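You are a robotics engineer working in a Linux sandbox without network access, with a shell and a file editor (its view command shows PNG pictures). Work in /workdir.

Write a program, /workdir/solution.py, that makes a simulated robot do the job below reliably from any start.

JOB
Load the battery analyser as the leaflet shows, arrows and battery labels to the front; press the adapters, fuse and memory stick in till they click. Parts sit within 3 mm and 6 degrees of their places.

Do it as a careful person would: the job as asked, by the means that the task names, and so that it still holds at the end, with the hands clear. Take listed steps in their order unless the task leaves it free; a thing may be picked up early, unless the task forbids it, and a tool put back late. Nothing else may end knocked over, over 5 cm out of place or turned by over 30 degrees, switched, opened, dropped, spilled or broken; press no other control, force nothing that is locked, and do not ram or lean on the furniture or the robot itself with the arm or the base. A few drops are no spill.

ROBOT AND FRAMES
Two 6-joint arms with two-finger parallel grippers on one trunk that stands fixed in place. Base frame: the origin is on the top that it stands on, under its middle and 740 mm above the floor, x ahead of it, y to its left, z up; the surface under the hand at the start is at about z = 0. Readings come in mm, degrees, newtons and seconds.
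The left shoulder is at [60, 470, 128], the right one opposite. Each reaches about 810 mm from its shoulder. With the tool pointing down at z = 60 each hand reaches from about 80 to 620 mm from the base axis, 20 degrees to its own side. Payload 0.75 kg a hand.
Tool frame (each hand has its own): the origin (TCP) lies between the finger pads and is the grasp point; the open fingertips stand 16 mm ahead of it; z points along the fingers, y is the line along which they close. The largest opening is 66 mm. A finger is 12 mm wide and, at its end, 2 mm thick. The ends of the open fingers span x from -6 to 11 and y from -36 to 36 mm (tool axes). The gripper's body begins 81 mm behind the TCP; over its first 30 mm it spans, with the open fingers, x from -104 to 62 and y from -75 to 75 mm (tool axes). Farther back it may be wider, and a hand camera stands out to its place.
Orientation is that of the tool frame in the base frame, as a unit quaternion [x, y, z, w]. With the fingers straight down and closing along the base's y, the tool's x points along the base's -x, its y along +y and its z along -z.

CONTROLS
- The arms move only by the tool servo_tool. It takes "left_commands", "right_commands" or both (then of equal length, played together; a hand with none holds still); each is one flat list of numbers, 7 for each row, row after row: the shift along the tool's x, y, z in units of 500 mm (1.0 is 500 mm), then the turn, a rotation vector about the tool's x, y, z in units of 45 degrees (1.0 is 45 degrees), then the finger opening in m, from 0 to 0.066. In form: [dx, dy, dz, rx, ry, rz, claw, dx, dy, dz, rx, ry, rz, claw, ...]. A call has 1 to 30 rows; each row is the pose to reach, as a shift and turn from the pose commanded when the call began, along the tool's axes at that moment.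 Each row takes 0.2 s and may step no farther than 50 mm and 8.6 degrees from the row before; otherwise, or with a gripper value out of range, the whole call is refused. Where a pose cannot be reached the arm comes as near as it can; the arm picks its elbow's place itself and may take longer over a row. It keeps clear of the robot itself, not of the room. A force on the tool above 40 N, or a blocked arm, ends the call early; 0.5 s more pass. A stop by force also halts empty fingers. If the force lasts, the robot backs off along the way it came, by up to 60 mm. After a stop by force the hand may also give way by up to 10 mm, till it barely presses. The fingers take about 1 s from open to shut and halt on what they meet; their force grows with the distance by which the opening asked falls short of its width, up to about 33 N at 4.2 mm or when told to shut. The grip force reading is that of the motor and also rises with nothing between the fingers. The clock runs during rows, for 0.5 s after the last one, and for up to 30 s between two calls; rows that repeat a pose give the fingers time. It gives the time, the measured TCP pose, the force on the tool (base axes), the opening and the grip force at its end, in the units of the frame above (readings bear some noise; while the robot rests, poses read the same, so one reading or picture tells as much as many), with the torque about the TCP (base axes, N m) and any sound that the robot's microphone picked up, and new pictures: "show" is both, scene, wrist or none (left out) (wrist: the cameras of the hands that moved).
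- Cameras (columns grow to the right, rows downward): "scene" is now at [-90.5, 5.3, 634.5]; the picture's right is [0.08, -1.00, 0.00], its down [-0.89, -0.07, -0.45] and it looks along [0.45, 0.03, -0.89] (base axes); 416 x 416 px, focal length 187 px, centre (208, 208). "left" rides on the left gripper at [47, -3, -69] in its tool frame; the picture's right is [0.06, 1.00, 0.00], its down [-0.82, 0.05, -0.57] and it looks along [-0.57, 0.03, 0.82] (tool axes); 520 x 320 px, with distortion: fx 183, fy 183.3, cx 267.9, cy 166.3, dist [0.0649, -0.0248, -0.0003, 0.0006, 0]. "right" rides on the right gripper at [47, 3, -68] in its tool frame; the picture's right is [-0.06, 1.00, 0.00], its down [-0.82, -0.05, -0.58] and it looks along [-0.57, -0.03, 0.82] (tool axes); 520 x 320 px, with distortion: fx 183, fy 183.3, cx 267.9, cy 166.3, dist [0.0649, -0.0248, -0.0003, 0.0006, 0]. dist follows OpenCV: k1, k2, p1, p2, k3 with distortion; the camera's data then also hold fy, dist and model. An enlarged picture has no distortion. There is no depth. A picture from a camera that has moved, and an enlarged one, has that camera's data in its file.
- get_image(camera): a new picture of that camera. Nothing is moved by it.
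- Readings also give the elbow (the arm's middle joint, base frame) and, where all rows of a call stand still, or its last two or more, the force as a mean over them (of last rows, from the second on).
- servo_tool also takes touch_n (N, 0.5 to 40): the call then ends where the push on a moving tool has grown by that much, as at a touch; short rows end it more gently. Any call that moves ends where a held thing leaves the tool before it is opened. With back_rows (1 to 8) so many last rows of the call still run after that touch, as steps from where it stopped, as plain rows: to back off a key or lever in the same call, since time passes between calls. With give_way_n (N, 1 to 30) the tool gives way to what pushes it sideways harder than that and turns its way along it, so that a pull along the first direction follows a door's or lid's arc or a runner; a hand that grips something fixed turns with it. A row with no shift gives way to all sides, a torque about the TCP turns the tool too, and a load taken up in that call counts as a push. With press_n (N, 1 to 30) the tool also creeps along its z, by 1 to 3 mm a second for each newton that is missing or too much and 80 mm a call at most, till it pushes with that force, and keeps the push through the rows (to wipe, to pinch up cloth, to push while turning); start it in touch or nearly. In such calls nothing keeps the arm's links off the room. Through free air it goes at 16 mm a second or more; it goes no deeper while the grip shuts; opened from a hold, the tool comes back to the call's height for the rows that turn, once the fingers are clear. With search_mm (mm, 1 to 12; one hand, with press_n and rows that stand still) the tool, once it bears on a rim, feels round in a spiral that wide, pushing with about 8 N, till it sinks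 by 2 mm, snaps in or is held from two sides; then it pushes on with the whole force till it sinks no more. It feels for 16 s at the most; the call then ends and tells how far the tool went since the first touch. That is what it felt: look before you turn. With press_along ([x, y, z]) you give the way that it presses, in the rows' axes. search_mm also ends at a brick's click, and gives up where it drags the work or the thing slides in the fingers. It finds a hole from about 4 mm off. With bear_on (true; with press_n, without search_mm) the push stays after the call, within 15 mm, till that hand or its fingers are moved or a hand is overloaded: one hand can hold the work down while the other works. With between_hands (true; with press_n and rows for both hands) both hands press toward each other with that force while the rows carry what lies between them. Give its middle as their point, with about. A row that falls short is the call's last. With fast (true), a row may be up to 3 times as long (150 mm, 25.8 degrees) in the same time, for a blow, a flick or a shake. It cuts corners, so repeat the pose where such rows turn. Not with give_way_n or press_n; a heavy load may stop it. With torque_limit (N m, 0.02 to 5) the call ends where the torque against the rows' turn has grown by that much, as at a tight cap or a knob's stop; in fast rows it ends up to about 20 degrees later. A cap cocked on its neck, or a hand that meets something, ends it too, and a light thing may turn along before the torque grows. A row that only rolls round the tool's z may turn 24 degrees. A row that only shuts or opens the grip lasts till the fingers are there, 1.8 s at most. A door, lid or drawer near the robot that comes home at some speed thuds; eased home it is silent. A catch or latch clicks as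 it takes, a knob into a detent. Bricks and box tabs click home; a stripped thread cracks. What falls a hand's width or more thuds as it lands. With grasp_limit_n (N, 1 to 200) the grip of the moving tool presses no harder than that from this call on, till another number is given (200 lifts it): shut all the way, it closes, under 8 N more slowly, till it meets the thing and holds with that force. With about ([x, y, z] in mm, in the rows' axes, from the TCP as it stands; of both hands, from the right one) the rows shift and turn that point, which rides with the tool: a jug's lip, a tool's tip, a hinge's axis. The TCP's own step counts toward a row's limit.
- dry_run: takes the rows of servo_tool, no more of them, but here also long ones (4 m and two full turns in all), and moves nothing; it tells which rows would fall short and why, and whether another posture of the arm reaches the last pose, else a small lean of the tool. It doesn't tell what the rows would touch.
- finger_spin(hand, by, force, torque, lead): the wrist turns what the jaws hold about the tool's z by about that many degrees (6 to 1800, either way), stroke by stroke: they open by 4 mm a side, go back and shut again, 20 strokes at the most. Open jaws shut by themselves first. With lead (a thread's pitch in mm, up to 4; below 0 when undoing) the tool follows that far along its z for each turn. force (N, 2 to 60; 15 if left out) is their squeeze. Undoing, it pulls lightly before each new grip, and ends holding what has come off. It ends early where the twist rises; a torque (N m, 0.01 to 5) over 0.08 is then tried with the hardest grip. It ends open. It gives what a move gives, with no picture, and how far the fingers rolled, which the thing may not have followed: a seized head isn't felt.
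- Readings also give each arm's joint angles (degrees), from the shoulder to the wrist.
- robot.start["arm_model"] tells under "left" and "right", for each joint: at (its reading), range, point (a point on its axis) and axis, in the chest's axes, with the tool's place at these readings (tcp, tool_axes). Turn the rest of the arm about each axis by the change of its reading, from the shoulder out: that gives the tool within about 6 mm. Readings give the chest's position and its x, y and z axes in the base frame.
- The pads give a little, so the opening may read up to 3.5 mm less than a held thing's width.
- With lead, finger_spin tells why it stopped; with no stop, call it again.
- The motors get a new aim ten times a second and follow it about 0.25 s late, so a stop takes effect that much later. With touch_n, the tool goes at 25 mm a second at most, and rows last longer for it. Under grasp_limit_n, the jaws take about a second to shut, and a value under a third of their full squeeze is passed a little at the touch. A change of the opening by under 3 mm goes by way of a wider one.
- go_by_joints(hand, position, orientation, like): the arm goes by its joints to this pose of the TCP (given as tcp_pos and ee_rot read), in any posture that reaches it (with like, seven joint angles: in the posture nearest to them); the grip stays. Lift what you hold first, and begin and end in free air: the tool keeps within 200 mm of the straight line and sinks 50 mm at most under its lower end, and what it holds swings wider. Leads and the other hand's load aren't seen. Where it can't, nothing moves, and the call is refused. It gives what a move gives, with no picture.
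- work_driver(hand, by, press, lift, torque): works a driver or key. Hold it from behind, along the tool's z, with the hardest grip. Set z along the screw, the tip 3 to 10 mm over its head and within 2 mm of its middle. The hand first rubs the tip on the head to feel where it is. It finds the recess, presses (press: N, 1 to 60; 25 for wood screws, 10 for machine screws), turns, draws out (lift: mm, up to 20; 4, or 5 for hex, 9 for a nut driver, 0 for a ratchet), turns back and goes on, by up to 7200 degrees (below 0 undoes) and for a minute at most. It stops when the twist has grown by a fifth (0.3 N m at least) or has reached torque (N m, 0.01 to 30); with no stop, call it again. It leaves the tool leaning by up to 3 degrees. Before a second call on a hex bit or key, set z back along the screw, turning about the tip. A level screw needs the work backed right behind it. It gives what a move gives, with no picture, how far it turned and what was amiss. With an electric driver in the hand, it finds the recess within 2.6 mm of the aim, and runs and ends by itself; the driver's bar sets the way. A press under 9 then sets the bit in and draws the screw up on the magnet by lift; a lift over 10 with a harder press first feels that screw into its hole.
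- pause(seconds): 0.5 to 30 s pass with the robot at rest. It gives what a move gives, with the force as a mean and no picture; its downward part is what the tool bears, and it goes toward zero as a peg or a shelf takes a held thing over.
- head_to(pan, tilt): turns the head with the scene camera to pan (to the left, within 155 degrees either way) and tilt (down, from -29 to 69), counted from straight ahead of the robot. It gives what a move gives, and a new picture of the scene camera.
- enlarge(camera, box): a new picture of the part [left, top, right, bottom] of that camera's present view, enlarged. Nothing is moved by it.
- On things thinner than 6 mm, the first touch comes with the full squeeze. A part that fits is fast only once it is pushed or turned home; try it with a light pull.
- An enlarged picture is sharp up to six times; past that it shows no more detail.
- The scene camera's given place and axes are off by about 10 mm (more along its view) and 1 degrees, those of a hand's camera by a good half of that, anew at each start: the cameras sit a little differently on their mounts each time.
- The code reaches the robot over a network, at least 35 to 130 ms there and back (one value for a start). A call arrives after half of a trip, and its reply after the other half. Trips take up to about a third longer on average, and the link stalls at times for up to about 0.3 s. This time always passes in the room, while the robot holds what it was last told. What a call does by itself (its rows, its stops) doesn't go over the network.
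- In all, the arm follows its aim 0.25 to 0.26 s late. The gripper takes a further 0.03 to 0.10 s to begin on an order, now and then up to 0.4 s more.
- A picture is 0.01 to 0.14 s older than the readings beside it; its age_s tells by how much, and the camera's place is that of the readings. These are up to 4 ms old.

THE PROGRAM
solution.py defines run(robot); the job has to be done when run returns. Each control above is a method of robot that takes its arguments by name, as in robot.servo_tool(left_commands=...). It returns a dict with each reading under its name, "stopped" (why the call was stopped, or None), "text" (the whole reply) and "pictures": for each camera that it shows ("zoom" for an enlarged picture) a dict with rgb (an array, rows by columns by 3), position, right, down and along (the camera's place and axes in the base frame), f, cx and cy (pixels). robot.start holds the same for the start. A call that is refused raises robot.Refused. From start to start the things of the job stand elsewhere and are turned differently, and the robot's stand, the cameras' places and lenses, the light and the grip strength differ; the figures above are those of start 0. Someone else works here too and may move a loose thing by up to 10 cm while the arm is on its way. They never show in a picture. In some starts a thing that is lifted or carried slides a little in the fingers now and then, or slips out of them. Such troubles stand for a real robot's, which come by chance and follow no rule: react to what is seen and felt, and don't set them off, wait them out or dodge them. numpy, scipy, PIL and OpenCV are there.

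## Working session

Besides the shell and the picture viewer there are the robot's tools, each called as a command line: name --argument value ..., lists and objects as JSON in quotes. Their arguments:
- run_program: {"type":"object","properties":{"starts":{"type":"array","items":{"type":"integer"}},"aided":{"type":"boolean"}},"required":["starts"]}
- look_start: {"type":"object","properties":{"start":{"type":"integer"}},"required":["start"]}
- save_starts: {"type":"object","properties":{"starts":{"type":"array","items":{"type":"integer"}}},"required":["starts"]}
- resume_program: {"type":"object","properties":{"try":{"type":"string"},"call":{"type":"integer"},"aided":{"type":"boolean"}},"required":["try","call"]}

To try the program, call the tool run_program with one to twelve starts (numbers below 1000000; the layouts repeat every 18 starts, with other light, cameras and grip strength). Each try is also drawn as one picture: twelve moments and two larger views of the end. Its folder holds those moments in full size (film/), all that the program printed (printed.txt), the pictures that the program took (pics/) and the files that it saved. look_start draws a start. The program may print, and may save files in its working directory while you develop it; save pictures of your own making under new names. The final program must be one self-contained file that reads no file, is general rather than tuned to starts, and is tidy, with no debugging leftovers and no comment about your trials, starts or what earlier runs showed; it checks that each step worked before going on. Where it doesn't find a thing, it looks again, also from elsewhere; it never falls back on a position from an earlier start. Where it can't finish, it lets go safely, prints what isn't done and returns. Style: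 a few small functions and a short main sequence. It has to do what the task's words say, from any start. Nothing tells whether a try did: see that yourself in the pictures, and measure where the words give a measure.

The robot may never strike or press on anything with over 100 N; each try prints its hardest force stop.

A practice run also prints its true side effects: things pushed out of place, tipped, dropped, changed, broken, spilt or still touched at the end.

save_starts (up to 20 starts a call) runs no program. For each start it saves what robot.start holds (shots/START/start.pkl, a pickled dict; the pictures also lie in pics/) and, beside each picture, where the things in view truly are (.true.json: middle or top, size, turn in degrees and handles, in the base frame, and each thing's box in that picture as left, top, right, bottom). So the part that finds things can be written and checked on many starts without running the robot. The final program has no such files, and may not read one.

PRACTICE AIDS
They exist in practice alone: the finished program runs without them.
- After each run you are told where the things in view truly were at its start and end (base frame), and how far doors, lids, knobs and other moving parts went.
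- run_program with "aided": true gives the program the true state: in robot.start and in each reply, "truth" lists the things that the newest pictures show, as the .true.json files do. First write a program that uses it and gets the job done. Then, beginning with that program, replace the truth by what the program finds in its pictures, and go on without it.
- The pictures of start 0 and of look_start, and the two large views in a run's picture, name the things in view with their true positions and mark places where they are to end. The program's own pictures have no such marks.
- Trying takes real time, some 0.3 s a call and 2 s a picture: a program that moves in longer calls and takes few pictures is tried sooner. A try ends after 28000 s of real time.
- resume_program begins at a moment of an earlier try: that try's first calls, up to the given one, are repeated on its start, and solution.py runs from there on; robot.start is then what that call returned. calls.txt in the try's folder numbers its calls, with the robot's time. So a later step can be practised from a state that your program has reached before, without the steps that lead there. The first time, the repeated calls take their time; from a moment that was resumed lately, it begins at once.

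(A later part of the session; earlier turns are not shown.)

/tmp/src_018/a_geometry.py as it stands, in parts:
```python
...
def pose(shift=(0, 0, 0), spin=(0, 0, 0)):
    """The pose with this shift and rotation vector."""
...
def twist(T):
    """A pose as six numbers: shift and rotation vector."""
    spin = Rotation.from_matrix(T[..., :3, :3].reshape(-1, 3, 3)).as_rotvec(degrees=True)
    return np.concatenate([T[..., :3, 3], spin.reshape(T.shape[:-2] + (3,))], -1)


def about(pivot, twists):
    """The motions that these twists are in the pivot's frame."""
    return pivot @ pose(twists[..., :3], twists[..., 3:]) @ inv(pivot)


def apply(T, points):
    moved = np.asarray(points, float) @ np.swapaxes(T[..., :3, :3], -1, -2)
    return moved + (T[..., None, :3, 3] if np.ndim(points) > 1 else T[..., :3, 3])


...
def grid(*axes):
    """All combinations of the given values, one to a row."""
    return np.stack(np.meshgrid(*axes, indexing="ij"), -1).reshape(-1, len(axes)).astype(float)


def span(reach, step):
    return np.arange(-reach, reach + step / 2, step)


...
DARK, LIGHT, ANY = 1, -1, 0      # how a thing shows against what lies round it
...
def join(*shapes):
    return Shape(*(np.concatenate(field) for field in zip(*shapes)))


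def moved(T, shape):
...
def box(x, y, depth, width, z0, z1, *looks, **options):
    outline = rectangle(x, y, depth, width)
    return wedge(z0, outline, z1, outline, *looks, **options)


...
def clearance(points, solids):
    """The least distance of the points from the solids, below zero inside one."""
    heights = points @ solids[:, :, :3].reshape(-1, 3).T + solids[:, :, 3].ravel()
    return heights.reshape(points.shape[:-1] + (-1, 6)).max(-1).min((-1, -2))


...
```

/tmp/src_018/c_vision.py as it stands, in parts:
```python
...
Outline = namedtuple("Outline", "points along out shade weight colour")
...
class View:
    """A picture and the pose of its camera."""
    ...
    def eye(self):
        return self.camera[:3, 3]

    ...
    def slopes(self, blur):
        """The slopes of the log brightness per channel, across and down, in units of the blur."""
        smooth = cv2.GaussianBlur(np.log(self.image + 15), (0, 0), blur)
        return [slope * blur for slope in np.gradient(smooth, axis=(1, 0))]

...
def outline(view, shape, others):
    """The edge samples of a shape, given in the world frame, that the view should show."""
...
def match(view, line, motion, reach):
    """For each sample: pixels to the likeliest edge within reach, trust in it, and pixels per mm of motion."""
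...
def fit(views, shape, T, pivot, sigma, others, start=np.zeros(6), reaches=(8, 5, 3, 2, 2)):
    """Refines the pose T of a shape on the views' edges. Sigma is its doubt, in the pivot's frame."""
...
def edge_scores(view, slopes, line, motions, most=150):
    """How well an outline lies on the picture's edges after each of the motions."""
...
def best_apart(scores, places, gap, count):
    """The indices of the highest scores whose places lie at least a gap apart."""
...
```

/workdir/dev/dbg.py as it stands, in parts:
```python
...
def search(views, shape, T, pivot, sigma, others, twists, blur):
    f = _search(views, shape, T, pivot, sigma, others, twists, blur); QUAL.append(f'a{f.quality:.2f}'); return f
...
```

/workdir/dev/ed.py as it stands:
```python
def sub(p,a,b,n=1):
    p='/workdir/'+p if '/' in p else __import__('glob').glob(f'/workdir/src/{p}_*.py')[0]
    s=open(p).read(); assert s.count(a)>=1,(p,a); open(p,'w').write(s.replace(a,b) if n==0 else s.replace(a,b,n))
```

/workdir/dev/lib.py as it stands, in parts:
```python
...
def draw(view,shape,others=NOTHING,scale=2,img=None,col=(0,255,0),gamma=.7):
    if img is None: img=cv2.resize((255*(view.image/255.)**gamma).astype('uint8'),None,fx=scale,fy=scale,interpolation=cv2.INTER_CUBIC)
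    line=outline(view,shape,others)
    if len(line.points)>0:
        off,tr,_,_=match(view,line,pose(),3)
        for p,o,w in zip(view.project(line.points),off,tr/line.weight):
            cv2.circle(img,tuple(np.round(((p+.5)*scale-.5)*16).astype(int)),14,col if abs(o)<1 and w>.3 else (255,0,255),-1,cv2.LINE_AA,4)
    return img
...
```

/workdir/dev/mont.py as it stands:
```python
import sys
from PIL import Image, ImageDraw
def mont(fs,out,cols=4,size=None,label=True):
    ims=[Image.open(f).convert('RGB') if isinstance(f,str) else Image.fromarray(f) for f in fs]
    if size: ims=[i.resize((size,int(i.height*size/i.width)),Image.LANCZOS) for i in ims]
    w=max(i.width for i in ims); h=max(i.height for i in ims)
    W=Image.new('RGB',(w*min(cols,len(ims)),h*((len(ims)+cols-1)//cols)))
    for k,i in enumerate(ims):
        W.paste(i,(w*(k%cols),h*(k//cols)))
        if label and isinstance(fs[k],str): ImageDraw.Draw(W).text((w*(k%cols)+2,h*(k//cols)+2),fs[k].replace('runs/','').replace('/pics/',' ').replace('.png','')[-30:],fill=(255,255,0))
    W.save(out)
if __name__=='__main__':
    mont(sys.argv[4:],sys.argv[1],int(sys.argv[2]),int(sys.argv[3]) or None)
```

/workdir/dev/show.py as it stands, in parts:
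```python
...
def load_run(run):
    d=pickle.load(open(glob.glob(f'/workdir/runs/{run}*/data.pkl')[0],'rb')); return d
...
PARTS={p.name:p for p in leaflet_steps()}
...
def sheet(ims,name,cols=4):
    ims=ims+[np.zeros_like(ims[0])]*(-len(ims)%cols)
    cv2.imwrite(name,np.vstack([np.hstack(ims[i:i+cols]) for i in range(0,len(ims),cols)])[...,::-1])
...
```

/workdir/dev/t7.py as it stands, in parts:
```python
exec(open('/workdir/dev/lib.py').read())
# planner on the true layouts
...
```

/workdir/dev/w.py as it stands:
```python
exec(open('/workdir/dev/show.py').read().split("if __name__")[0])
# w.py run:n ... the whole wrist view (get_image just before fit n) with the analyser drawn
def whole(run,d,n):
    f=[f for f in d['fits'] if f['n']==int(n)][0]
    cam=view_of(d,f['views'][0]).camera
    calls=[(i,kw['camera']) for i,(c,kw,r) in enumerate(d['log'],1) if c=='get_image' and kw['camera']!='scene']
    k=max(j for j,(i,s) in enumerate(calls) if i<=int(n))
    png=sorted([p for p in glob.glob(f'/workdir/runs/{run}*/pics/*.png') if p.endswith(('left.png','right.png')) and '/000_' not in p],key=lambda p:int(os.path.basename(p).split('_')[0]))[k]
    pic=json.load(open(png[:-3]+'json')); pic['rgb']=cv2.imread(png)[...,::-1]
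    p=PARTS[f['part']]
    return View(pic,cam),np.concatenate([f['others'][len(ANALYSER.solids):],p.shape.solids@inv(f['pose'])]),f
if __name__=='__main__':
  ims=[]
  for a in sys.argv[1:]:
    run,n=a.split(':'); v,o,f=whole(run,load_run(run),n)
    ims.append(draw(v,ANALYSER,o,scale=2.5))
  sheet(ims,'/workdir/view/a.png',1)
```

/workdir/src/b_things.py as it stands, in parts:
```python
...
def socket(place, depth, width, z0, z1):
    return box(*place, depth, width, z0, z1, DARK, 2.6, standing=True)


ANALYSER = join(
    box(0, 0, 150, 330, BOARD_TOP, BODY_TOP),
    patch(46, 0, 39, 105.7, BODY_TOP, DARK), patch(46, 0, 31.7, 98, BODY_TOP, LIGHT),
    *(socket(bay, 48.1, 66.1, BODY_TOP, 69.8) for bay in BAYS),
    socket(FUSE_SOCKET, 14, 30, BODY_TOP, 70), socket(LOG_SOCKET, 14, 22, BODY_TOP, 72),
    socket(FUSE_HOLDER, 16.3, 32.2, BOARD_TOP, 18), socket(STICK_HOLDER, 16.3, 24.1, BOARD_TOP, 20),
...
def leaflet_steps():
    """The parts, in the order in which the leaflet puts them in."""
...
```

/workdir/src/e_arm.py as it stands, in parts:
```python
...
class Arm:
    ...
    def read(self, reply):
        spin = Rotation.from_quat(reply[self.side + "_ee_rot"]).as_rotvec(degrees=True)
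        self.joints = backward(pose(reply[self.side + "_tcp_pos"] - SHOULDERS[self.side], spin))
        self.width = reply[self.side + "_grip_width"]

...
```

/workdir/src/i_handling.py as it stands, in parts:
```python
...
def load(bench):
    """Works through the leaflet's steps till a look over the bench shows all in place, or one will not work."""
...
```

View /workdir/view/a.png

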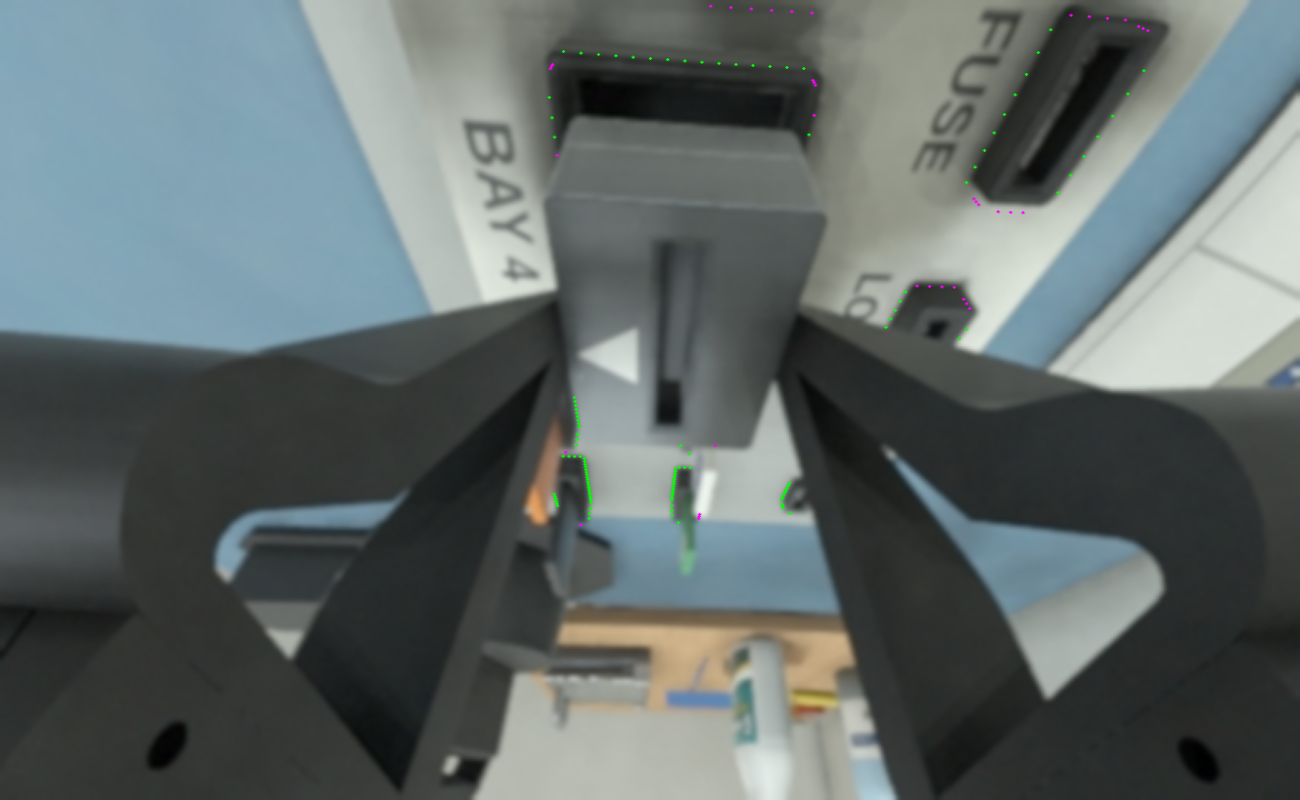

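```bash
cd /workdir; cat > dev/t24.py <<'E'
exec(open('/workdir/dev/w.py').read().split("if __name__=='__main__':\n  ims")[0])
# gather whole wrist views of in-hand looks near the seats
cases=[]; names=list(PARTS)
for run in ['017_start0','018_start14','018_start15','018_start16','018_start17','018_start2','018_start4','021_start4']:
    d=load_run(run); last={f['n']:f for f in d['fits'] if len(f['views'])==2}
    for n,f in last.items():
        if f['truth'] is None or f['quality']<.5: continue
        best=max((g for g in d['fits'] if g['n']==n),key=lambda g:(g['quality']-.3)*g['extent'])
        p=PARTS[f['part']]; c=(best['pose']@p.middle)[:3,3]
        if norm(c[:2]-p.goals[0].pose[:2,3])>8: continue
        v,o,_=whole(run,d,n); o[-len(p.shape.solids):]=p.shape.solids@inv(best['pose'])
        cases.append((run,n,p.name,v.image.round().astype('uint8'),{k:x for k,x in v.__dict__.items() if k!='image'},o,c,f['truth'][0][:3,3],min(names.index(p.name),4)))
pickle.dump(cases,open('/tmp/wcases.pkl','wb')); print(len(cases))
E
python3 dev/t24.py
cat > dev/t25.py <<'E'
exec(open('/workdir/dev/lib.py').read())
P=leaflet_steps(); cases=pickle.load(open('/tmp/wcases.pkl','rb'))
sigma=np.array([4,4,4,1.5,1.5,1.5])
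def old(view,lm,o):
    return search([view],lm,pose(),view.camera,sigma,o,np.pad(grid(*[span(3,.75)]*2),((0,0),(3,1))),2.0)
def new(view,lm,o):
    return search([view],lm,pose(),view.camera,sigma,o,grid(span(4,2),span(4,2),[0],span(3,.75),span(3,.75),[0]),2.0)
def new2(view,lm,o):
    return search([view],lm,pose(),view.camera,sigma,o,grid(span(4,2),span(4,2),span(3,3),span(3,.75),span(3,.75),[0]),1.3)
def evaluate(fn,model=None,reps=2):
    rng=np.random.default_rng(0); E=[];Q=[];bad=[]; t=time.time()
    for run,n,name,img,vd,o,c,true,k in cases:
        lm=join(model or ANALYSER,*(moved(p.goals[0].pose,p.shape) for p in P[:k]))
        for r in range(reps):
            v=View.__new__(View); v.__dict__=dict(vd); v.image=img.astype('float32')
            off=about(pose(c),np.r_[true-c+rng.normal(0,2,3),rng.normal(0,.8,3)]); v.camera=off@v.camera; c1=apply(off,c)
            oo=o.copy(); oo[-12:]=oo[-12:]
            f=fn(v,lm,oo); f=fit([v],lm,f.pose,v.camera,sigma,oo,reaches=(2,))
            e=apply(inv(f.pose),c1)-true; E.append(e); Q.append(f.quality)
            if norm(e[:2])>2.2: bad.append(f"{run[2:3]}_{run[9:]}:{n}:{name[:3]}.{name.split()[1][0]} {norm(e[:2]):.1f} q{f.quality:.2f}")
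    E=np.array(E); print(fn.__name__,'mean',E.mean(0),'rms',np.sqrt((E**2).mean(0)),'q %.3f'%np.mean(Q),'bad',len(bad),'of',len(E),'%.0fs'%(time.time()-t)); print('   ',bad[:24],flush=True)
if __name__=='__main__':
    for a in sys.argv[1:]: evaluate(globals()[a])
E
(python3 dev/t25.py old new > /tmp/o1 & python3 dev/t25.py new2 > /tmp/o2; wait; cat /tmp/o1 /tmp/o2)
```

```text
211
old mean [-0.21  0.44 -0.42] rms [0.88 1.25 1.42] q 0.792 bad 56 of 422 218s
    ['7_0:287:whi.b 2.5 q0.62', '7_0:316:bla.b 3.1 q0.80', '7_0:352:gre.b 3.5 q0.91', '7_0:359:gre.b 2.2 q0.76', '7_0:389:ora.b 4.0 q0.71', '7_0:389:ora.b 4.5 q0.89', '7_0:395:ora.b 2.4 q0.70', '7_0:412:ora.b 2.8 q0.76', '8_14:583:bla.f 2.8 q0.84', '8_14:583:bla.f 2.6 q0.80', '8_14:597:bla.f 2.7 q0.90', '8_14:597:bla.f 2.6 q0.91', '8_15:79:blu.a 5.9 q0.72', '8_15:89:blu.a 2.7 q0.75', '8_15:89:blu.a 2.5 q0.81', '8_15:196:gre.a 2.3 q0.80', '8_15:213:gre.a 3.1 q0.66', '8_15:346:gre.b 3.2 q0.77', '8_15:346:gre.b 3.3 q0.80', '8_15:356:gre.b 3.0 q0.80', '8_15:356:gre.b 2.8 q0.80', '8_15:366:gre.b 3.3 q0.80', '8_15:366:gre.b 3.5 q0.82', '8_16:67:blu.a 2.4 q0.82']
new mean [-0.22  0.41 -0.43] rms [0.89 1.2  1.41] q 0.792 bad 55 of 422 202s
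    ['7_0:316:bla.b 3.1 q0.80', '7_0:352:gre.b 3.5 q0.91', '7_0:359:gre.b 2.3 q0.74', '7_0:389:ora.b 4.5 q0.83', '7_0:395:ora.b 2.3 q0.72', '7_0:395:ora.b 5.0 q0.87', '7_0:412:ora.b 2.8 q0.76', '8_14:583:bla.f 2.8 q0.91', '8_14:583:bla.f 2.6 q0.80', '8_14:597:bla.f 2.6 q0.91', '8_15:89:blu.a 2.7 q0.75', '8_15:89:blu.a 2.5 q0.82', '8_15:196:gre.a 2.3 q0.80', '8_15:196:gre.a 2.2 q0.73', '8_15:213:gre.a 3.1 q0.66', '8_15:346:gre.b 3.2 q0.77', '8_15:346:gre.b 3.3 q0.80', '8_15:356:gre.b 3.0 q0.80', '8_15:356:gre.b 2.8 q0.80', '8_15:366:gre.b 3.3 q0.80', '8_15:366:gre.b 3.5 q0.82', '8_16:386:bla.b 2.2 q0.74', '8_17:57:blu.a 3.4 q0.80', '8_17:57:blu.a 9.7 q0.84']
new2 mean [-0.21  0.44 -0.43] rms [0.89 1.17 1.41] q 0.792 bad 51 of 422 338s
    ['7_0:287:whi.b 2.3 q0.61', '7_0:316:bla.b 3.1 q0.80', '7_0:352:gre.b 3.5 q0.91', '7_0:359:gre.b 2.2 q0.76', '7_0:389:ora.b 4.5 q0.83', '7_0:395:ora.b 2.3 q0.73', '7_0:395:ora.b 5.0 q0.80', '7_0:412:ora.b 2.8 q0.76', '8_14:583:bla.f 2.8 q0.91', '8_14:583:bla.f 2.6 q0.80', '8_14:597:bla.f 2.6 q0.91', '8_15:89:blu.a 2.7 q0.75', '8_15:89:blu.a 2.5 q0.81', '8_15:196:gre.a 2.3 q0.80', '8_15:196:gre.a 2.2 q0.73', '8_15:213:gre.a 3.1 q0.66', '8_15:346:gre.b 3.2 q0.77', '8_15:346:gre.b 3.3 q0.81', '8_15:356:gre.b 3.0 q0.80', '8_15:356:gre.b 2.8 q0.80', '8_15:366:gre.b 3.3 q0.80', '8_15:366:gre.b 3.5 q0.82', '8_17:57:blu.a 9.7 q0.84', '8_17:262:bla.b 2.6 q0.89']
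```

```bash
cd /workdir; cat > /tmp/a.py <<'E'
exec(open('/workdir/dev/t25.py').read().split("if __name__=='__main__':\n    for a")[0])
ims=[]
for run,n,name,img,vd,o,c,true,k in cases:
    if f'{run}:{n}' in sys.argv[1:]:
        lm=join(ANALYSER,*(moved(p.goals[0].pose,p.shape) for p in P[:k]))
        v=View.__new__(View); v.__dict__=dict(vd); v.image=img.astype('float32'); cam=v.camera
        print(run,n,name,'recorded err',c-true)
        for fn in (old,new,new2):
            f=fn(v,lm,o); print(fn.__name__,apply(inv(f.pose),c)-true,'%.2f'%f.quality,twist(f.pose)[3:])
        off=pose(true-c); v.camera=off@cam; oo=o
        f=fit([v],lm,pose(),v.camera,sigma,oo,reaches=(3,2,2)); print('from true',apply(inv(f.pose),true)-true,'%.2f'%f.quality,twist(f.pose)[3:])
        piv=pose(c); g=fit([v],lm,f.pose,piv,sigma*100,oo,reaches=(2,)); print('sd',np.sqrt(np.diag(inv(g.info))))
        v.camera=inv(f.pose)@v.camera; ims.append(draw(v,lm,oo,scale=2.5)[:560])
sheet(ims,'/workdir/view/a.png',1)
E
python3 /tmp/a.py 021_start4:188 018_start15:213
```

```text
018_start15 213 grey adapter recorded err [0.31 1.06 0.25]
old [0.31 1.07 0.25] 0.87 [ 0.  0. -0.]
new [0.57 3.09 0.49] 0.66 [ 0.07 -0.3  -0.05]
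new2 [0.57 3.09 0.49] 0.66 [ 0.06 -0.3  -0.04]
from true [0.31 1.06 0.23] 0.86 [-0.01  0.    0.01]
sd [0.27 0.12 0.35 0.18 0.32 0.09]
021_start4 188 grey adapter recorded err [-0.74  2.9  -0.29]
old [-0.6   0.94 -0.23] 0.84 [-0.26 -0.17 -0.12]
new [-0.82  2.87 -0.39] 0.71 [0.02 0.11 0.04]
new2 [-0.82  2.87 -0.39] 0.71 [0.02 0.1  0.04]
from true [-0.53  0.95 -0.09] 0.81 [-0.3  -0.32 -0.09]
sd [0.29 0.15 0.43 0.21 0.37 0.11]Traceback (most recent call last):
  File "/tmp/a.py", line 14, in <module>
    sheet(ims,'/workdir/view/a.png',1)
    ^^^^^
NameError: name 'sheet' is not defined. Did you mean: 'seat'?
```

View /workdir/view/a.png

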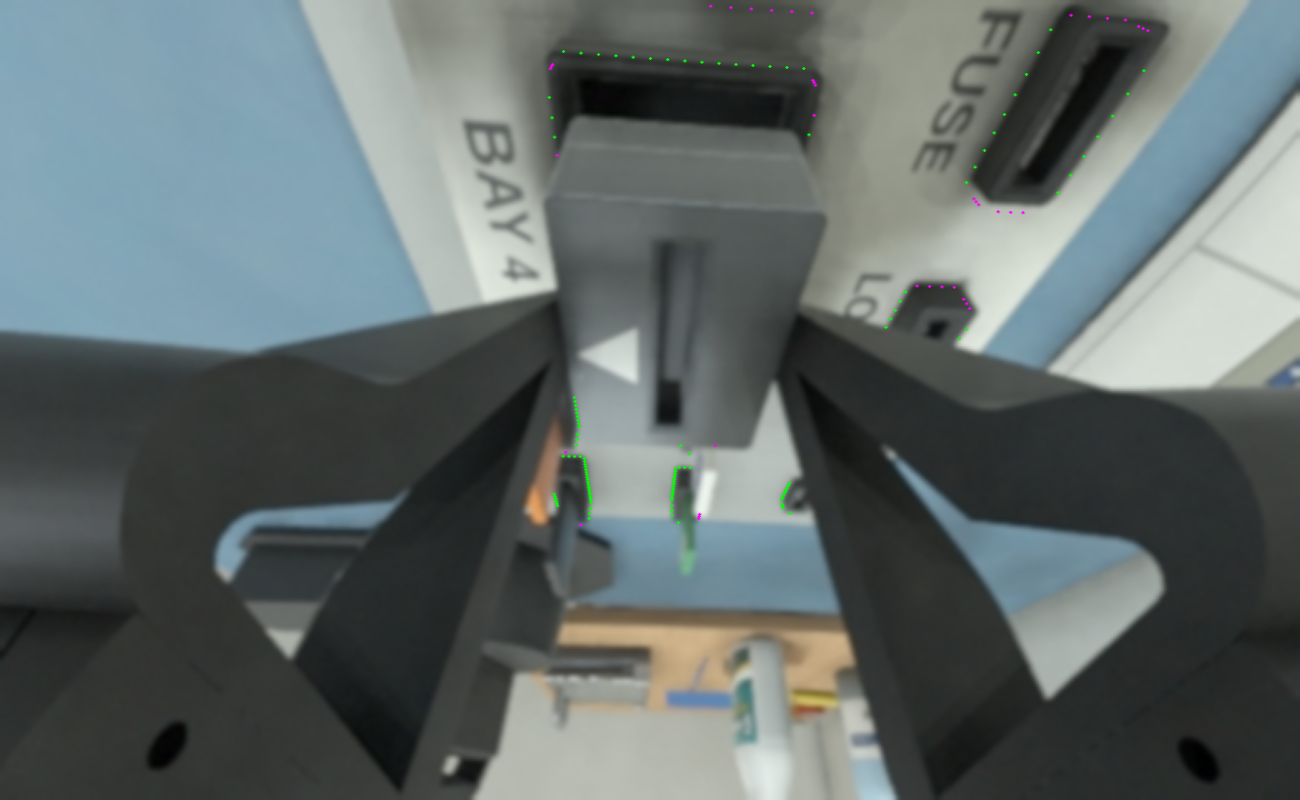

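```bash
cd /workdir; cat > dev/t25.py <<'E'
exec(open('/workdir/dev/lib.py').read())
P=leaflet_steps(); cases=pickle.load(open('/tmp/wcases.pkl','rb'))
sigma=np.array([4,4,4,1.5,1.5,1.5])
def srch(view,shape,o,twists,blur,reaches,count,gap=.8,zero=((8,5,3,2,2),)):
    T=pose(); pivot=view.camera
    scores=edge_scores(view,view.slopes(blur),outline(view,shape,o),about(pivot,twists))
    fits=[fit([view],shape,T,pivot,sigma,o,twists[i],reaches) for i in best_apart(scores,twists/sigma,gap,count)]
    fits+=[fit([view],shape,T,pivot,sigma,o,reaches=r) for r in zero]
    return max(fits,key=lambda f:f.quality)
G2=np.pad(grid(*[span(3,.75)]*2),((0,0),(3,1))); G5=grid(span(4.5,1.5),span(4.5,1.5),[0],span(3,.75),span(3,.75),[0]); G6=grid(span(4.5,1.5),span(4.5,1.5),span(3,3),span(2.25,.75),span(2.25,.75),[0])
def A(v,lm,o): return srch(v,lm,o,G2,2.0,(8,5,3,2,2),3)
def B(v,lm,o): return srch(v,lm,o,G5,2.0,(4,3,2,2),4,.6)
def C(v,lm,o): return srch(v,lm,o,G6,1.3,(3,3,2,2),5,.6)
def D(v,lm,o):
    f=A(v,lm,o); cam=v.camera; v.camera=inv(f.pose)@cam
    g=srch(v,lm,o,grid(span(3,1.5),span(3,1.5),span(3,1.5),span(1,.5),span(1,.5),[0]),1.2,(2,2,2),4,.4,()); v.camera=cam
    return max(f,g._replace(pose=f.pose@g.pose),key=lambda f:f.quality)
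def Ef(v,lm,o): return srch(v,lm,o,G5,2.0,(4,3,2,2),4,.6,((8,5,3,2,2),(3,2,2)))
def crease_model():
    s=open('/workdir/src/b_things.py').read(); g=dict(globals()); exec(s.replace('DARK, 2.6, standing=True)','DARK, 2.6, standing=True, crease=True)'),g); return g['ANALYSER']
def evaluate(tag):
    fn=globals()[tag.split('+')[0]]; model=crease_model() if '+' in tag else ANALYSER
    rng=np.random.default_rng(0); R=[]; t=time.time()
    for run,n,name,img,vd,o,c,true,k in cases:
        lm=join(model,*(moved(p.goals[0].pose,p.shape) for p in P[:k]))
        v=View.__new__(View); v.__dict__=dict(vd); v.image=img.astype('float32')
        off=about(pose(c),np.r_[rng.normal(0,1.5,3),rng.normal(0,.6,3)]); c1=apply(off,c)
        near=np.array([clearance(v.eye[None],s[None])<110 and clearance(c[None]*[1,1,0]+[0,0,65],s[None])>0 and not any(np.allclose(s,(p.shape.solids@inv(p.goals[0].pose))[0],atol=2) for p in P) for s in o])
        oo=o.copy(); oo[near]=oo[near]@inv(off); v.camera=off@v.camera
        f=fn(v,lm,oo); f=fit([v],lm,f.pose,v.camera,sigma,oo,reaches=(2,))
        R.append(np.r_[apply(inv(f.pose),c1)-true,f.quality])
    pickle.dump(np.array(R),open(f'/tmp/R_{tag}.pkl','wb')); print(tag,'%.0fs'%(time.time()-t),flush=True)
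def report(tags):
    R={t:pickle.load(open(f'/tmp/R_{t}.pkl','rb')) for t in tags}; S=np.array(list(R.values())); best=S[S[:,:,3].argmax(0),np.arange(S.shape[1])]
    for t,r in R.items():
        e=norm(r[:,:2],axis=1); off=norm(r[:,:2]-best[:,:2],axis=1)>1
        print(t,'rms',np.sqrt((r[:,:3]**2).mean(0)),'q %.3f'%r[:,3].mean(),'>2.2:',(e>2.2).sum(),'off best',off.sum(),[f"{cases[i][0][2:3]}_{cases[i][0][9:]}:{cases[i][1]} {e[i]:.1f}/{norm(best[i,:2]):.1f}" for i in np.flatnonzero(off)][:9])
if __name__=='__main__':
    if sys.argv[1]=='r': report(sys.argv[2:])
    else:
        for a in sys.argv[1:]: evaluate(a)
E
export OMP_NUM_THREADS=1; (python3 dev/t25.py A C Ef & python3 dev/t25.py B D B+; wait); python3 dev/t25.py r A B C D Ef B+
```

```text
A 115s
B 159s
C 273s
D 253s
Ef 153s
B+ 148s
A rms [0.87 1.29 1.38] q 0.822 >2.2: 26 off best 6 ['8_14:363 1.2/1.7', '8_15:213 3.1/1.1', '8_16:67 1.2/2.5', '8_4:61 1.1/2.1', '8_4:70 0.6/2.7', '1_4:200 2.8/1.1']
B rms [0.87 1.14 1.39] q 0.823 >2.2: 28 off best 5 ['8_14:363 1.2/1.7', '8_15:207 3.0/1.2', '8_15:213 3.1/1.1', '8_17:57 1.2/10.0', '1_4:188 3.0/1.1']
C rms [0.9  1.12 1.38] q 0.822 >2.2: 26 off best 8 ['7_0:395 5.0/3.3', '8_15:207 3.0/1.2', '8_15:213 3.1/1.1', '8_16:67 1.2/2.5', '8_17:57 1.2/10.0', '8_4:61 1.1/2.1', '8_4:70 0.6/2.7', '1_4:188 3.0/1.1']
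D rms [0.89 1.28 1.38] q 0.824 >2.2: 25 off best 7 ['7_0:395 5.1/3.3', '8_14:363 1.2/1.7', '8_15:213 3.1/1.1', '8_16:67 1.2/2.5', '8_2:420 0.9/1.8', '8_4:61 1.1/2.1', '8_4:70 0.6/2.7']
Ef rms [0.87 1.15 1.39] q 0.823 >2.2: 28 off best 5 ['8_14:363 1.2/1.7', '8_15:207 3.0/1.2', '8_15:213 3.1/1.1', '8_17:57 1.2/10.0', '1_4:188 3.0/1.1']
B+ rms [0.86 1.08 1.4 ] q 0.801 >2.2: 24 off best 8 ['8_14:363 1.1/1.7', '8_15:79 0.9/2.8', '8_15:207 3.0/1.2', '8_16:67 1.2/2.5', '8_17:57 1.1/10.0', '8_4:61 0.9/2.1', '8_4:70 0.6/2.7', '1_4:188 3.0/1.1']
```

```bash
cd /workdir; cat > /tmp/a.py <<'E'
exec(open('/workdir/dev/t25.py').read().split("if __name__=='__main__':\n    if")[0])
r=pickle.load(open('/tmp/R_A.pkl','rb'))
print([f"{cases[i][0][2:3]}_{cases[i][0][9:]}:{cases[i][1]}:{cases[i][2][:3]}{cases[i][2].split()[1][0]} {r[i,:3].round(1).tolist()}" for i in np.flatnonzero(norm(r[:,:2],axis=1)>2.2)])
ims=[]
for run,n,name,img,vd,o,c,true,k in cases:
    if f'{run}:{n}' in sys.argv[1:]:
        lm=join(ANALYSER,*(moved(p.goals[0].pose,p.shape) for p in P[:k]))
        v=View.__new__(View); v.__dict__=dict(vd); v.image=img.astype('float32'); cam=v.camera
        for reach in ((2,2,2),(8,5,3,2,2)):
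            v.camera=cam; f=fit([v],lm,pose(),cam,sigma,o,reaches=reach); print(n,apply(inv(f.pose),c)-true,f.quality)
            v.camera=inv(f.pose)@cam; ims.append(draw(v,lm,o,scale=4,gamma=.55)[:580,680:1980])
cv2.imwrite('/workdir/view/a.png',np.vstack(ims)[...,::-1])
E
python3 /tmp/a.py 018_start15:213
```

```text
['7_0:316:blab [-2.2, -0.7, 1.5]', '7_0:352:greb [-3.1, 1.4, 0.7]', '7_0:389:orab [-4.0, 0.1, 0.6]', '7_0:395:orab [-3.8, 0.3, 3.8]', '8_14:222:whib [-0.8, -3.1, 0.5]', '8_14:583:blaf [-2.5, 0.2, -0.1]', '8_14:597:blaf [-2.3, 1.3, 0.1]', '8_15:79:blua [0.7, -2.7, -1.5]', '8_15:89:blua [0.5, -3.0, -3.0]', '8_15:196:grea [0.1, 2.3, 0.5]', '8_15:213:grea [0.4, 3.1, 0.4]', '8_15:346:greb [0.4, 3.1, -2.7]', '8_15:356:greb [0.4, 2.8, -2.4]', '8_15:366:greb [0.8, 3.3, -3.1]', '8_17:57:blua [0.9, 10.0, 1.4]', '8_17:313:greb [0.5, 2.6, -2.6]', '8_17:318:greb [1.1, 2.9, -2.4]', '8_17:328:greb [0.9, 2.3, -3.2]', '8_17:334:greb [0.4, 3.0, -3.5]', '8_17:354:greb [0.3, 3.7, -4.4]', '8_4:318:greb [1.0, 3.4, -3.0]', '8_4:328:greb [0.9, 2.8, -2.7]', '8_4:338:greb [1.3, 2.7, -2.7]', '8_4:344:greb [0.9, 2.4, -2.6]', '1_4:181:grea [-1.1, 2.9, 0.2]', '1_4:200:grea [-1.3, 2.4, -1.1]']
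213 [0.31 1.07 0.24] 0.8640633796410007
213 [0.57 3.09 0.48] 0.6608705304953033
```

View /workdir/view/a.png

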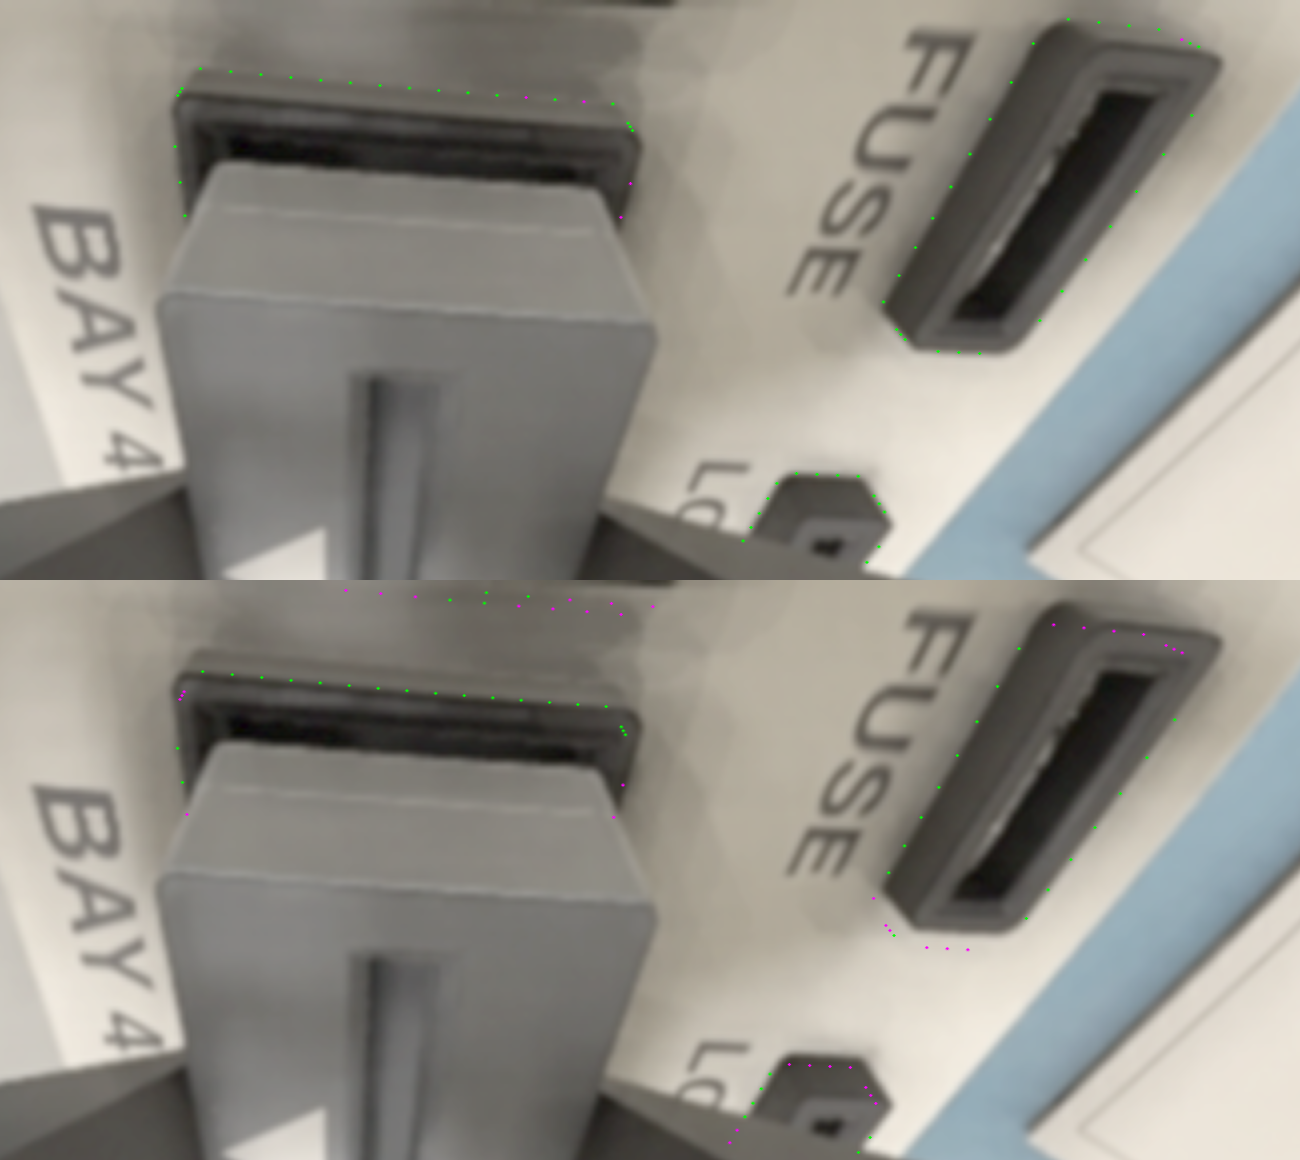

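```bash
cd /workdir; python3 - <<'E'
exec(open('/workdir/dev/ed.py').read())
sub('dev/t25.py','''def evaluate(tag):
    fn=globals()[tag.split('+')[0]]; model=crease_model() if '+' in tag else ANALYSER
''','''SRC=open('/workdir/src/c_vision.py').read(); SRC=SRC[SRC.index('def outline('):SRC.index('def image_lines')]
def variant(code):
    exec(SRC.replace('    return Outline(points,','    f=np.maximum(first,second)[keep]; top=np.maximum(e["face"][:,2],e["other"][:,2])>.5\\n    '+code+'\\n    return Outline(points,'),globals())
V=dict(g='weight=weight*np.where(e["printed"]|crease,1,np.clip((f-.1)/.25,.1,1))',
       h='weight=weight*np.where(e["printed"]|crease,1,np.clip((f-.2)/.25,.05,1))',
       i='weight=weight*np.where(e["printed"]|crease,1,np.clip(f/.6,0,1)**2)')
def evaluate(tag):
    fn=globals()[tag.split('+')[0].split('-')[0]]; model=crease_model() if '+' in tag else ANALYSER
    variant(V[tag.split('-')[1]] if '-' in tag else 'pass')
''')
sub('dev/t25.py',"        e=norm(r[:,:2],axis=1); off=","""        e=norm(r[:,:2],axis=1); ad=np.array(['adapter' in c[2] for c in cases]); print(t,'adapters rms',np.sqrt((r[ad,:3]**2).mean(0)),[f"{cases[i][0][2:3]}_{cases[i][0][9:]}:{cases[i][1]} {e[i]:.1f}" for i in np.flatnonzero(ad&(e>1.9))])
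        off=""")
sub('dev/t25.py',""",'off best',off.sum(),[f"{cases[i][0][2:3]}_{cases[i][0][9:]}:{cases[i][1]} {e[i]:.1f}/{norm(best[i,:2]):.1f}" for i in np.flatnonzero(off)][:9])""",")")
E
export OMP_NUM_THREADS=1; (python3 dev/t25.py A-g A-i & python3 dev/t25.py A-h B-h; wait); python3 dev/t25.py r A A-g A-h A-i B-h
```

```text
A-h 111s
A-g 113s
A-i 102s
B-h 130s
A adapters rms [0.56 1.47 0.72] ['8_15:79 2.8', '8_15:89 3.0', '8_15:196 2.3', '8_15:213 3.1', '8_17:57 10.0', '1_4:181 3.1', '1_4:200 2.8']
A rms [0.87 1.29 1.38] q 0.822 >2.2: 26
A-g adapters rms [0.59 1.37 0.75] ['8_14:66 3.8', '8_15:79 2.8', '8_15:89 3.0', '8_15:213 2.9', '8_16:67 2.6', '8_16:78 4.1', '8_17:57 3.5', '8_17:71 3.1', '8_2:245 3.8', '8_4:61 2.3', '8_4:70 3.9', '1_4:62 2.2', '1_4:181 3.1']
A-g rms [0.82 1.27 1.43] q 0.825 >2.2: 30
A-h adapters rms [0.61 1.86 0.71] ['7_0:75 1.9', '8_14:60 2.6', '8_14:66 3.8', '8_15:79 2.9', '8_16:67 3.6', '8_16:78 4.2', '8_16:88 9.3', '8_16:93 3.4', '8_17:57 3.5', '8_17:63 2.9', '8_17:71 3.2', '8_2:245 3.9', '8_2:256 3.6', '8_2:266 3.1', '8_4:61 2.6', '8_4:70 3.9', '1_4:62 2.5', '1_4:71 3.0']
A-h rms [0.82 1.5  1.45] q 0.830 >2.2: 36
A-i adapters rms [0.62 1.41 0.73] ['7_0:75 1.9', '8_14:66 3.8', '8_15:79 2.9', '8_16:78 4.2', '8_17:57 3.6', '8_17:63 3.0', '8_17:71 3.2', '8_2:245 4.2', '8_4:61 2.9', '8_4:70 3.8', '1_4:62 2.8', '1_4:71 3.0', '1_4:181 3.3']
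A-i rms [0.81 1.3  1.47] q 0.828 >2.2: 31
B-h adapters rms [0.61 1.59 0.73] ['7_0:75 1.9', '8_14:60 2.7', '8_14:66 3.8', '8_15:79 2.9', '8_16:67 3.7', '8_16:78 4.2', '8_16:93 3.7', '8_17:57 3.6', '8_17:63 2.9', '8_17:71 3.2', '8_2:245 3.9', '8_2:256 4.0', '8_2:266 3.2', '8_4:61 2.5', '8_4:70 3.9', '1_4:62 2.5', '1_4:71 3.0']
B-h rms [0.83 1.37 1.45] q 0.830 >2.2: 35
```

```bash
cd /workdir; cat > /tmp/a.py <<'E'
exec(open('/workdir/dev/t25.py').read().split("if __name__=='__main__':\n    if")[0])
ims=[]
extra=join(ANALYSER,box(0,0,150,330,8,60,ANY,2,crease=True),box(0,0,240,740,0,8,ANY,1))
for run,n,name,img,vd,o,c,true,k in cases:
    if f'{run}:{n}' in sys.argv[1:]:
        lm=join(extra,*(moved(p.goals[0].pose,p.shape) for p in P[:k]))
        v=View.__new__(View); v.__dict__=dict(vd); v.image=img.astype('float32'); print(run,n,c-true)
        ims.append(draw(v,lm,o,scale=1.5,gamma=.7))
cv2.imwrite('/workdir/view/a.png',np.vstack([np.hstack(ims[i:i+2]) for i in range(0,len(ims),2)])[...,::-1])
E
python3 /tmp/a.py 018_start15:79 018_start17:57 018_start4:70 018_start14:66 017_start0:389 018_start14:222
```

```text
017_start0 389 [-2.29 -0.6   1.65]
018_start14 66 [-0.27  0.7  -0.06]
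018_start14 222 [-1.5  -0.69  0.74]
018_start15 79 [ 0.55 -2.64 -1.47]
018_start17 57 [0.84 0.15 1.89]
018_start4 70 [0.56 0.36 0.24]
```

View /workdir/view/a.png

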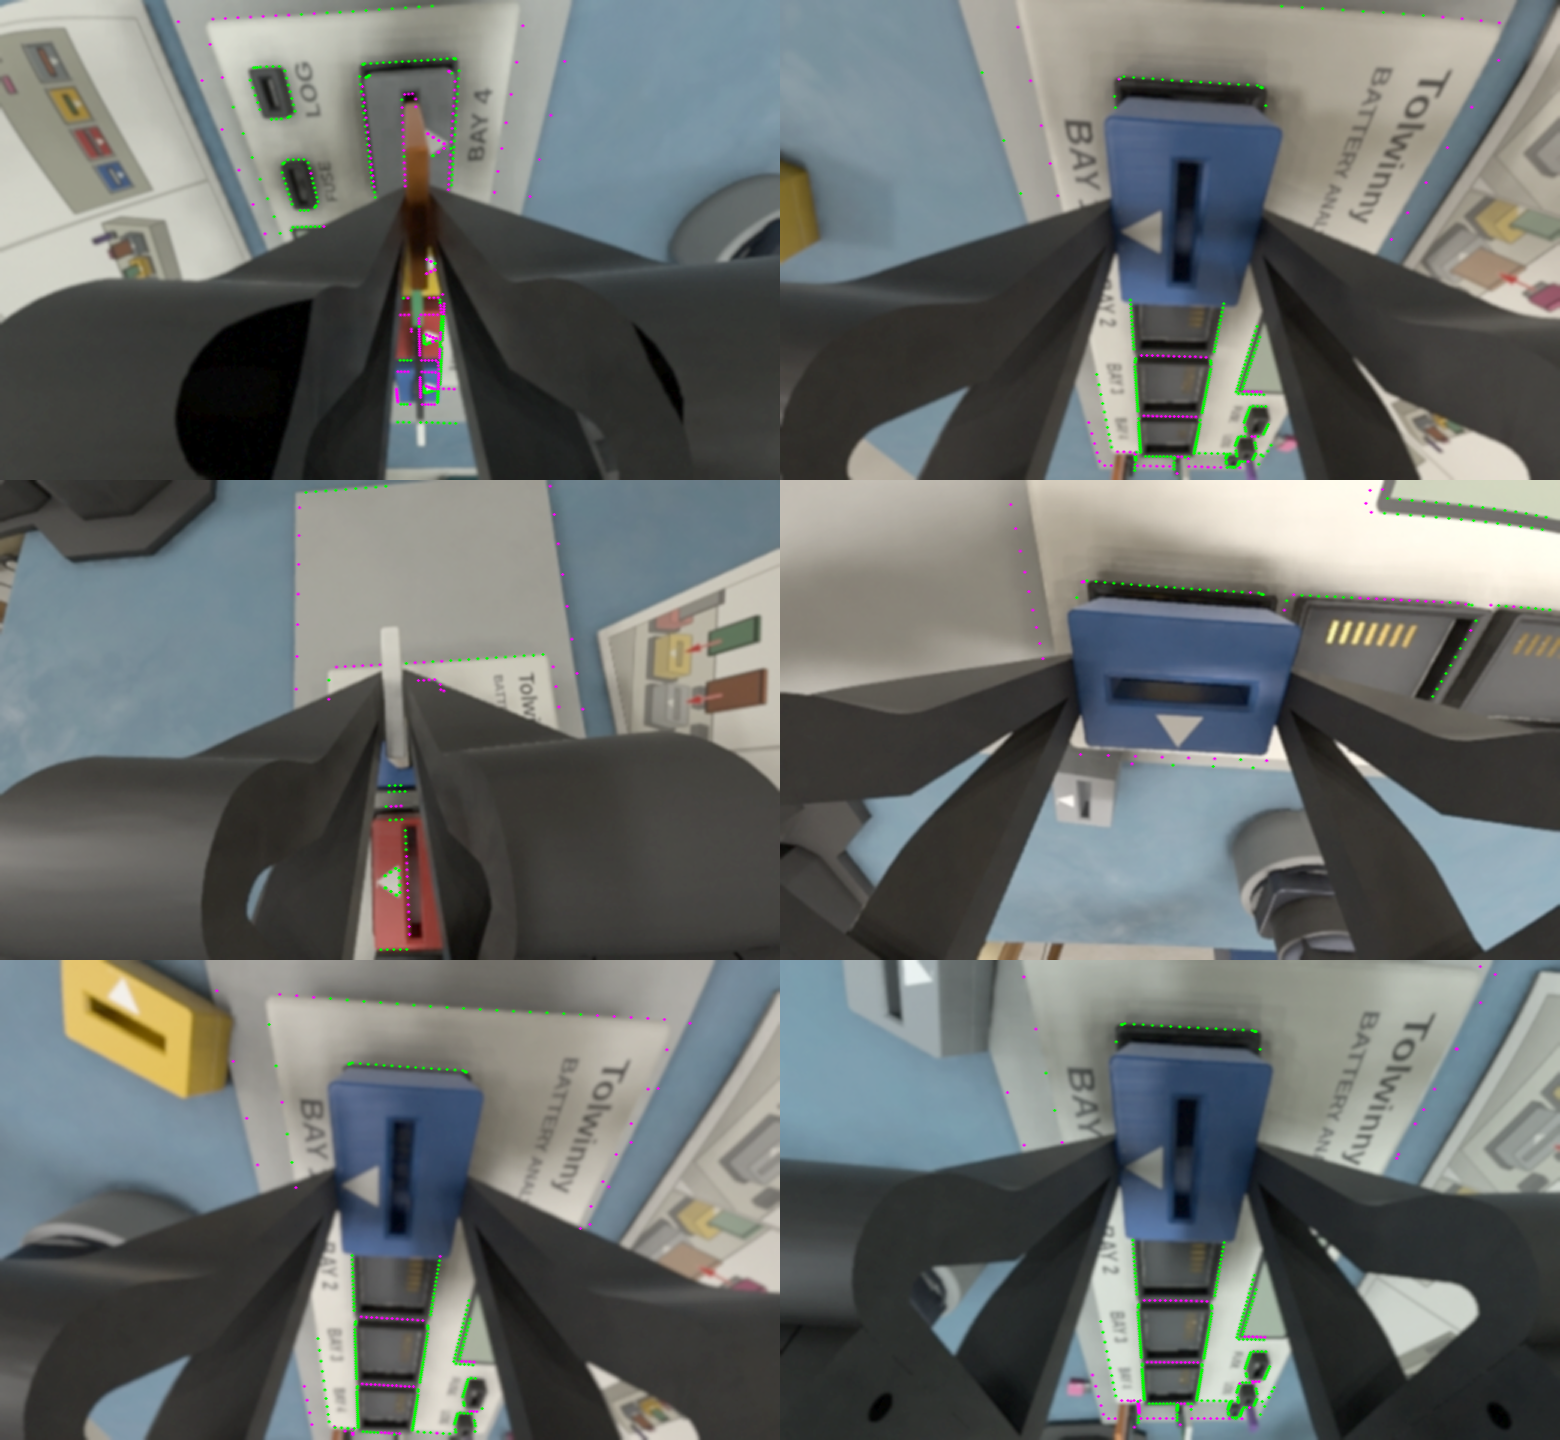

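```bash
cd /workdir; grep -h -o '"name": "\(analyser board\|battery analyser\)"[^}]*' shots/1/pics/000_scene.true.json | cut -c1-170; cat > /tmp/a.py <<'E'
exec(open('/workdir/dev/t25.py').read().split("if __name__=='__main__':\n    if")[0])
from collections import defaultdict
R=defaultdict(list); rA=pickle.load(open('/tmp/R_A.pkl','rb'))
shapes=dict(body=box(0,0,150,330,8,60,ANY,0,crease=True),board=box(0,0,240,740,0,8,ANY,0,crease=True))
for (run,n,name,img,vd,o,c,true,k),ra in zip(cases,rA):
    if norm((c-true)[:2])>1.3 or ra[3]<.75: continue
    v=View.__new__(View); v.__dict__=dict(vd); v.image=img.astype('float32')
    for nm,s in shapes.items():
        line=outline(v,s,np.concatenate([o,ANALYSER.solids]))
        if len(line.points)<2: continue
        off,tr,rates,pts=match(v,line,pose(),6); mm=off/np.maximum((rates*line.out).sum(1),.05)
        for p,a,out,m,t,w in zip(pts,line.along,line.out,mm,tr,line.weight):
            if abs(a[2])>.5: continue
            ax=int(abs(a[0])>.5); key=(nm,'xy'[ax]+'+-'[int(p[ax]<0)],'top' if p[2]>(30 if nm=='body' else 4) else 'foot',int(np.degrees(np.arctan2(out[2],out[ax]*np.sign(p[ax])))//30*30))
            R[key].append((m,t/w))
for key in sorted(R):
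    a=np.array(R[key]); g=a[a[:,1]>.3,0]
    if len(g)>25: print(key,len(a),'strong %.2f'%(len(g)/len(a)),'q25/50/75',np.percentile(g,[25,50,75]))
E
python3 /tmp/a.py
```

```text
"name": "battery analyser", "centre": [267.0, 51.0, 40.0], "size": [330.0, 150.0, 63.0], "yaw": -90.0, "tilt": 0, "foot_top_z": [8.0, 71.0], "box": [171, 167, 265, 221]
"name": "analyser board", "centre": [267.0, 51.0, 12.0], "size": [740.0, 240.0, 24.0], "yaw": -90.0, "tilt": 0, "foot_top_z": [0.0, 24.0], "box": [120, 159, 316, 245]
('board', 'x+', 'top', 0) 86 strong 0.97 q25/50/75 [-1.16 -0.72  0.05]
('board', 'x+', 'top', 30) 620 strong 0.99 q25/50/75 [-1.53 -0.81 -0.35]
('board', 'x-', 'top', 0) 591 strong 1.00 q25/50/75 [-0.63 -0.06  0.61]
('board', 'x-', 'top', 30) 201 strong 0.99 q25/50/75 [-1.07 -0.73 -0.13]
('board', 'y+', 'top', 30) 26 strong 1.00 q25/50/75 [-1.29 -1.07  0.38]
('board', 'y+', 'top', 60) 303 strong 1.00 q25/50/75 [-0.59  0.05  0.58]
('board', 'y-', 'top', 30) 62 strong 0.97 q25/50/75 [-0.38 -0.12  0.65]
('board', 'y-', 'top', 60) 788 strong 1.00 q25/50/75 [-0.16  0.85  2.49]
('body', 'x+', 'top', 0) 260 strong 0.98 q25/50/75 [-2.25 -1.91 -1.16]
('body', 'x+', 'top', 30) 947 strong 0.96 q25/50/75 [-2.09 -1.76  0.88]
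('body', 'x-', 'top', 0) 1206 strong 0.92 q25/50/75 [-1.59 -1.18 -0.71]
('body', 'x-', 'top', 30) 58 strong 1.00 q25/50/75 [-2.32 -1.81 -0.24]
('body', 'y+', 'top', 0) 247 strong 0.97 q25/50/75 [-1.51 -0.38 -0.1 ]
('body', 'y+', 'top', 30) 361 strong 0.96 q25/50/75 [-2.94 -2.39 -1.94]
('body', 'y+', 'top', 60) 153 strong 0.97 q25/50/75 [-1.67 -1.37 -0.46]
('body', 'y-', 'foot', -30) 144 strong 0.99 q25/50/75 [-1.4  -0.98 -0.55]
('body', 'y-', 'top', -30) 54 strong 0.78 q25/50/75 [-0.5  -0.27  0.08]
('body', 'y-', 'top', 0) 447 strong 1.00 q25/50/75 [-1.65 -1.08 -0.35]
('body', 'y-', 'top', 30) 345 strong 0.97 q25/50/75 [-2.94 -1.83 -1.31]
('body', 'y-', 'top', 60) 414 strong 0.99 q25/50/75 [-1.2  -0.53 -0.09]
```

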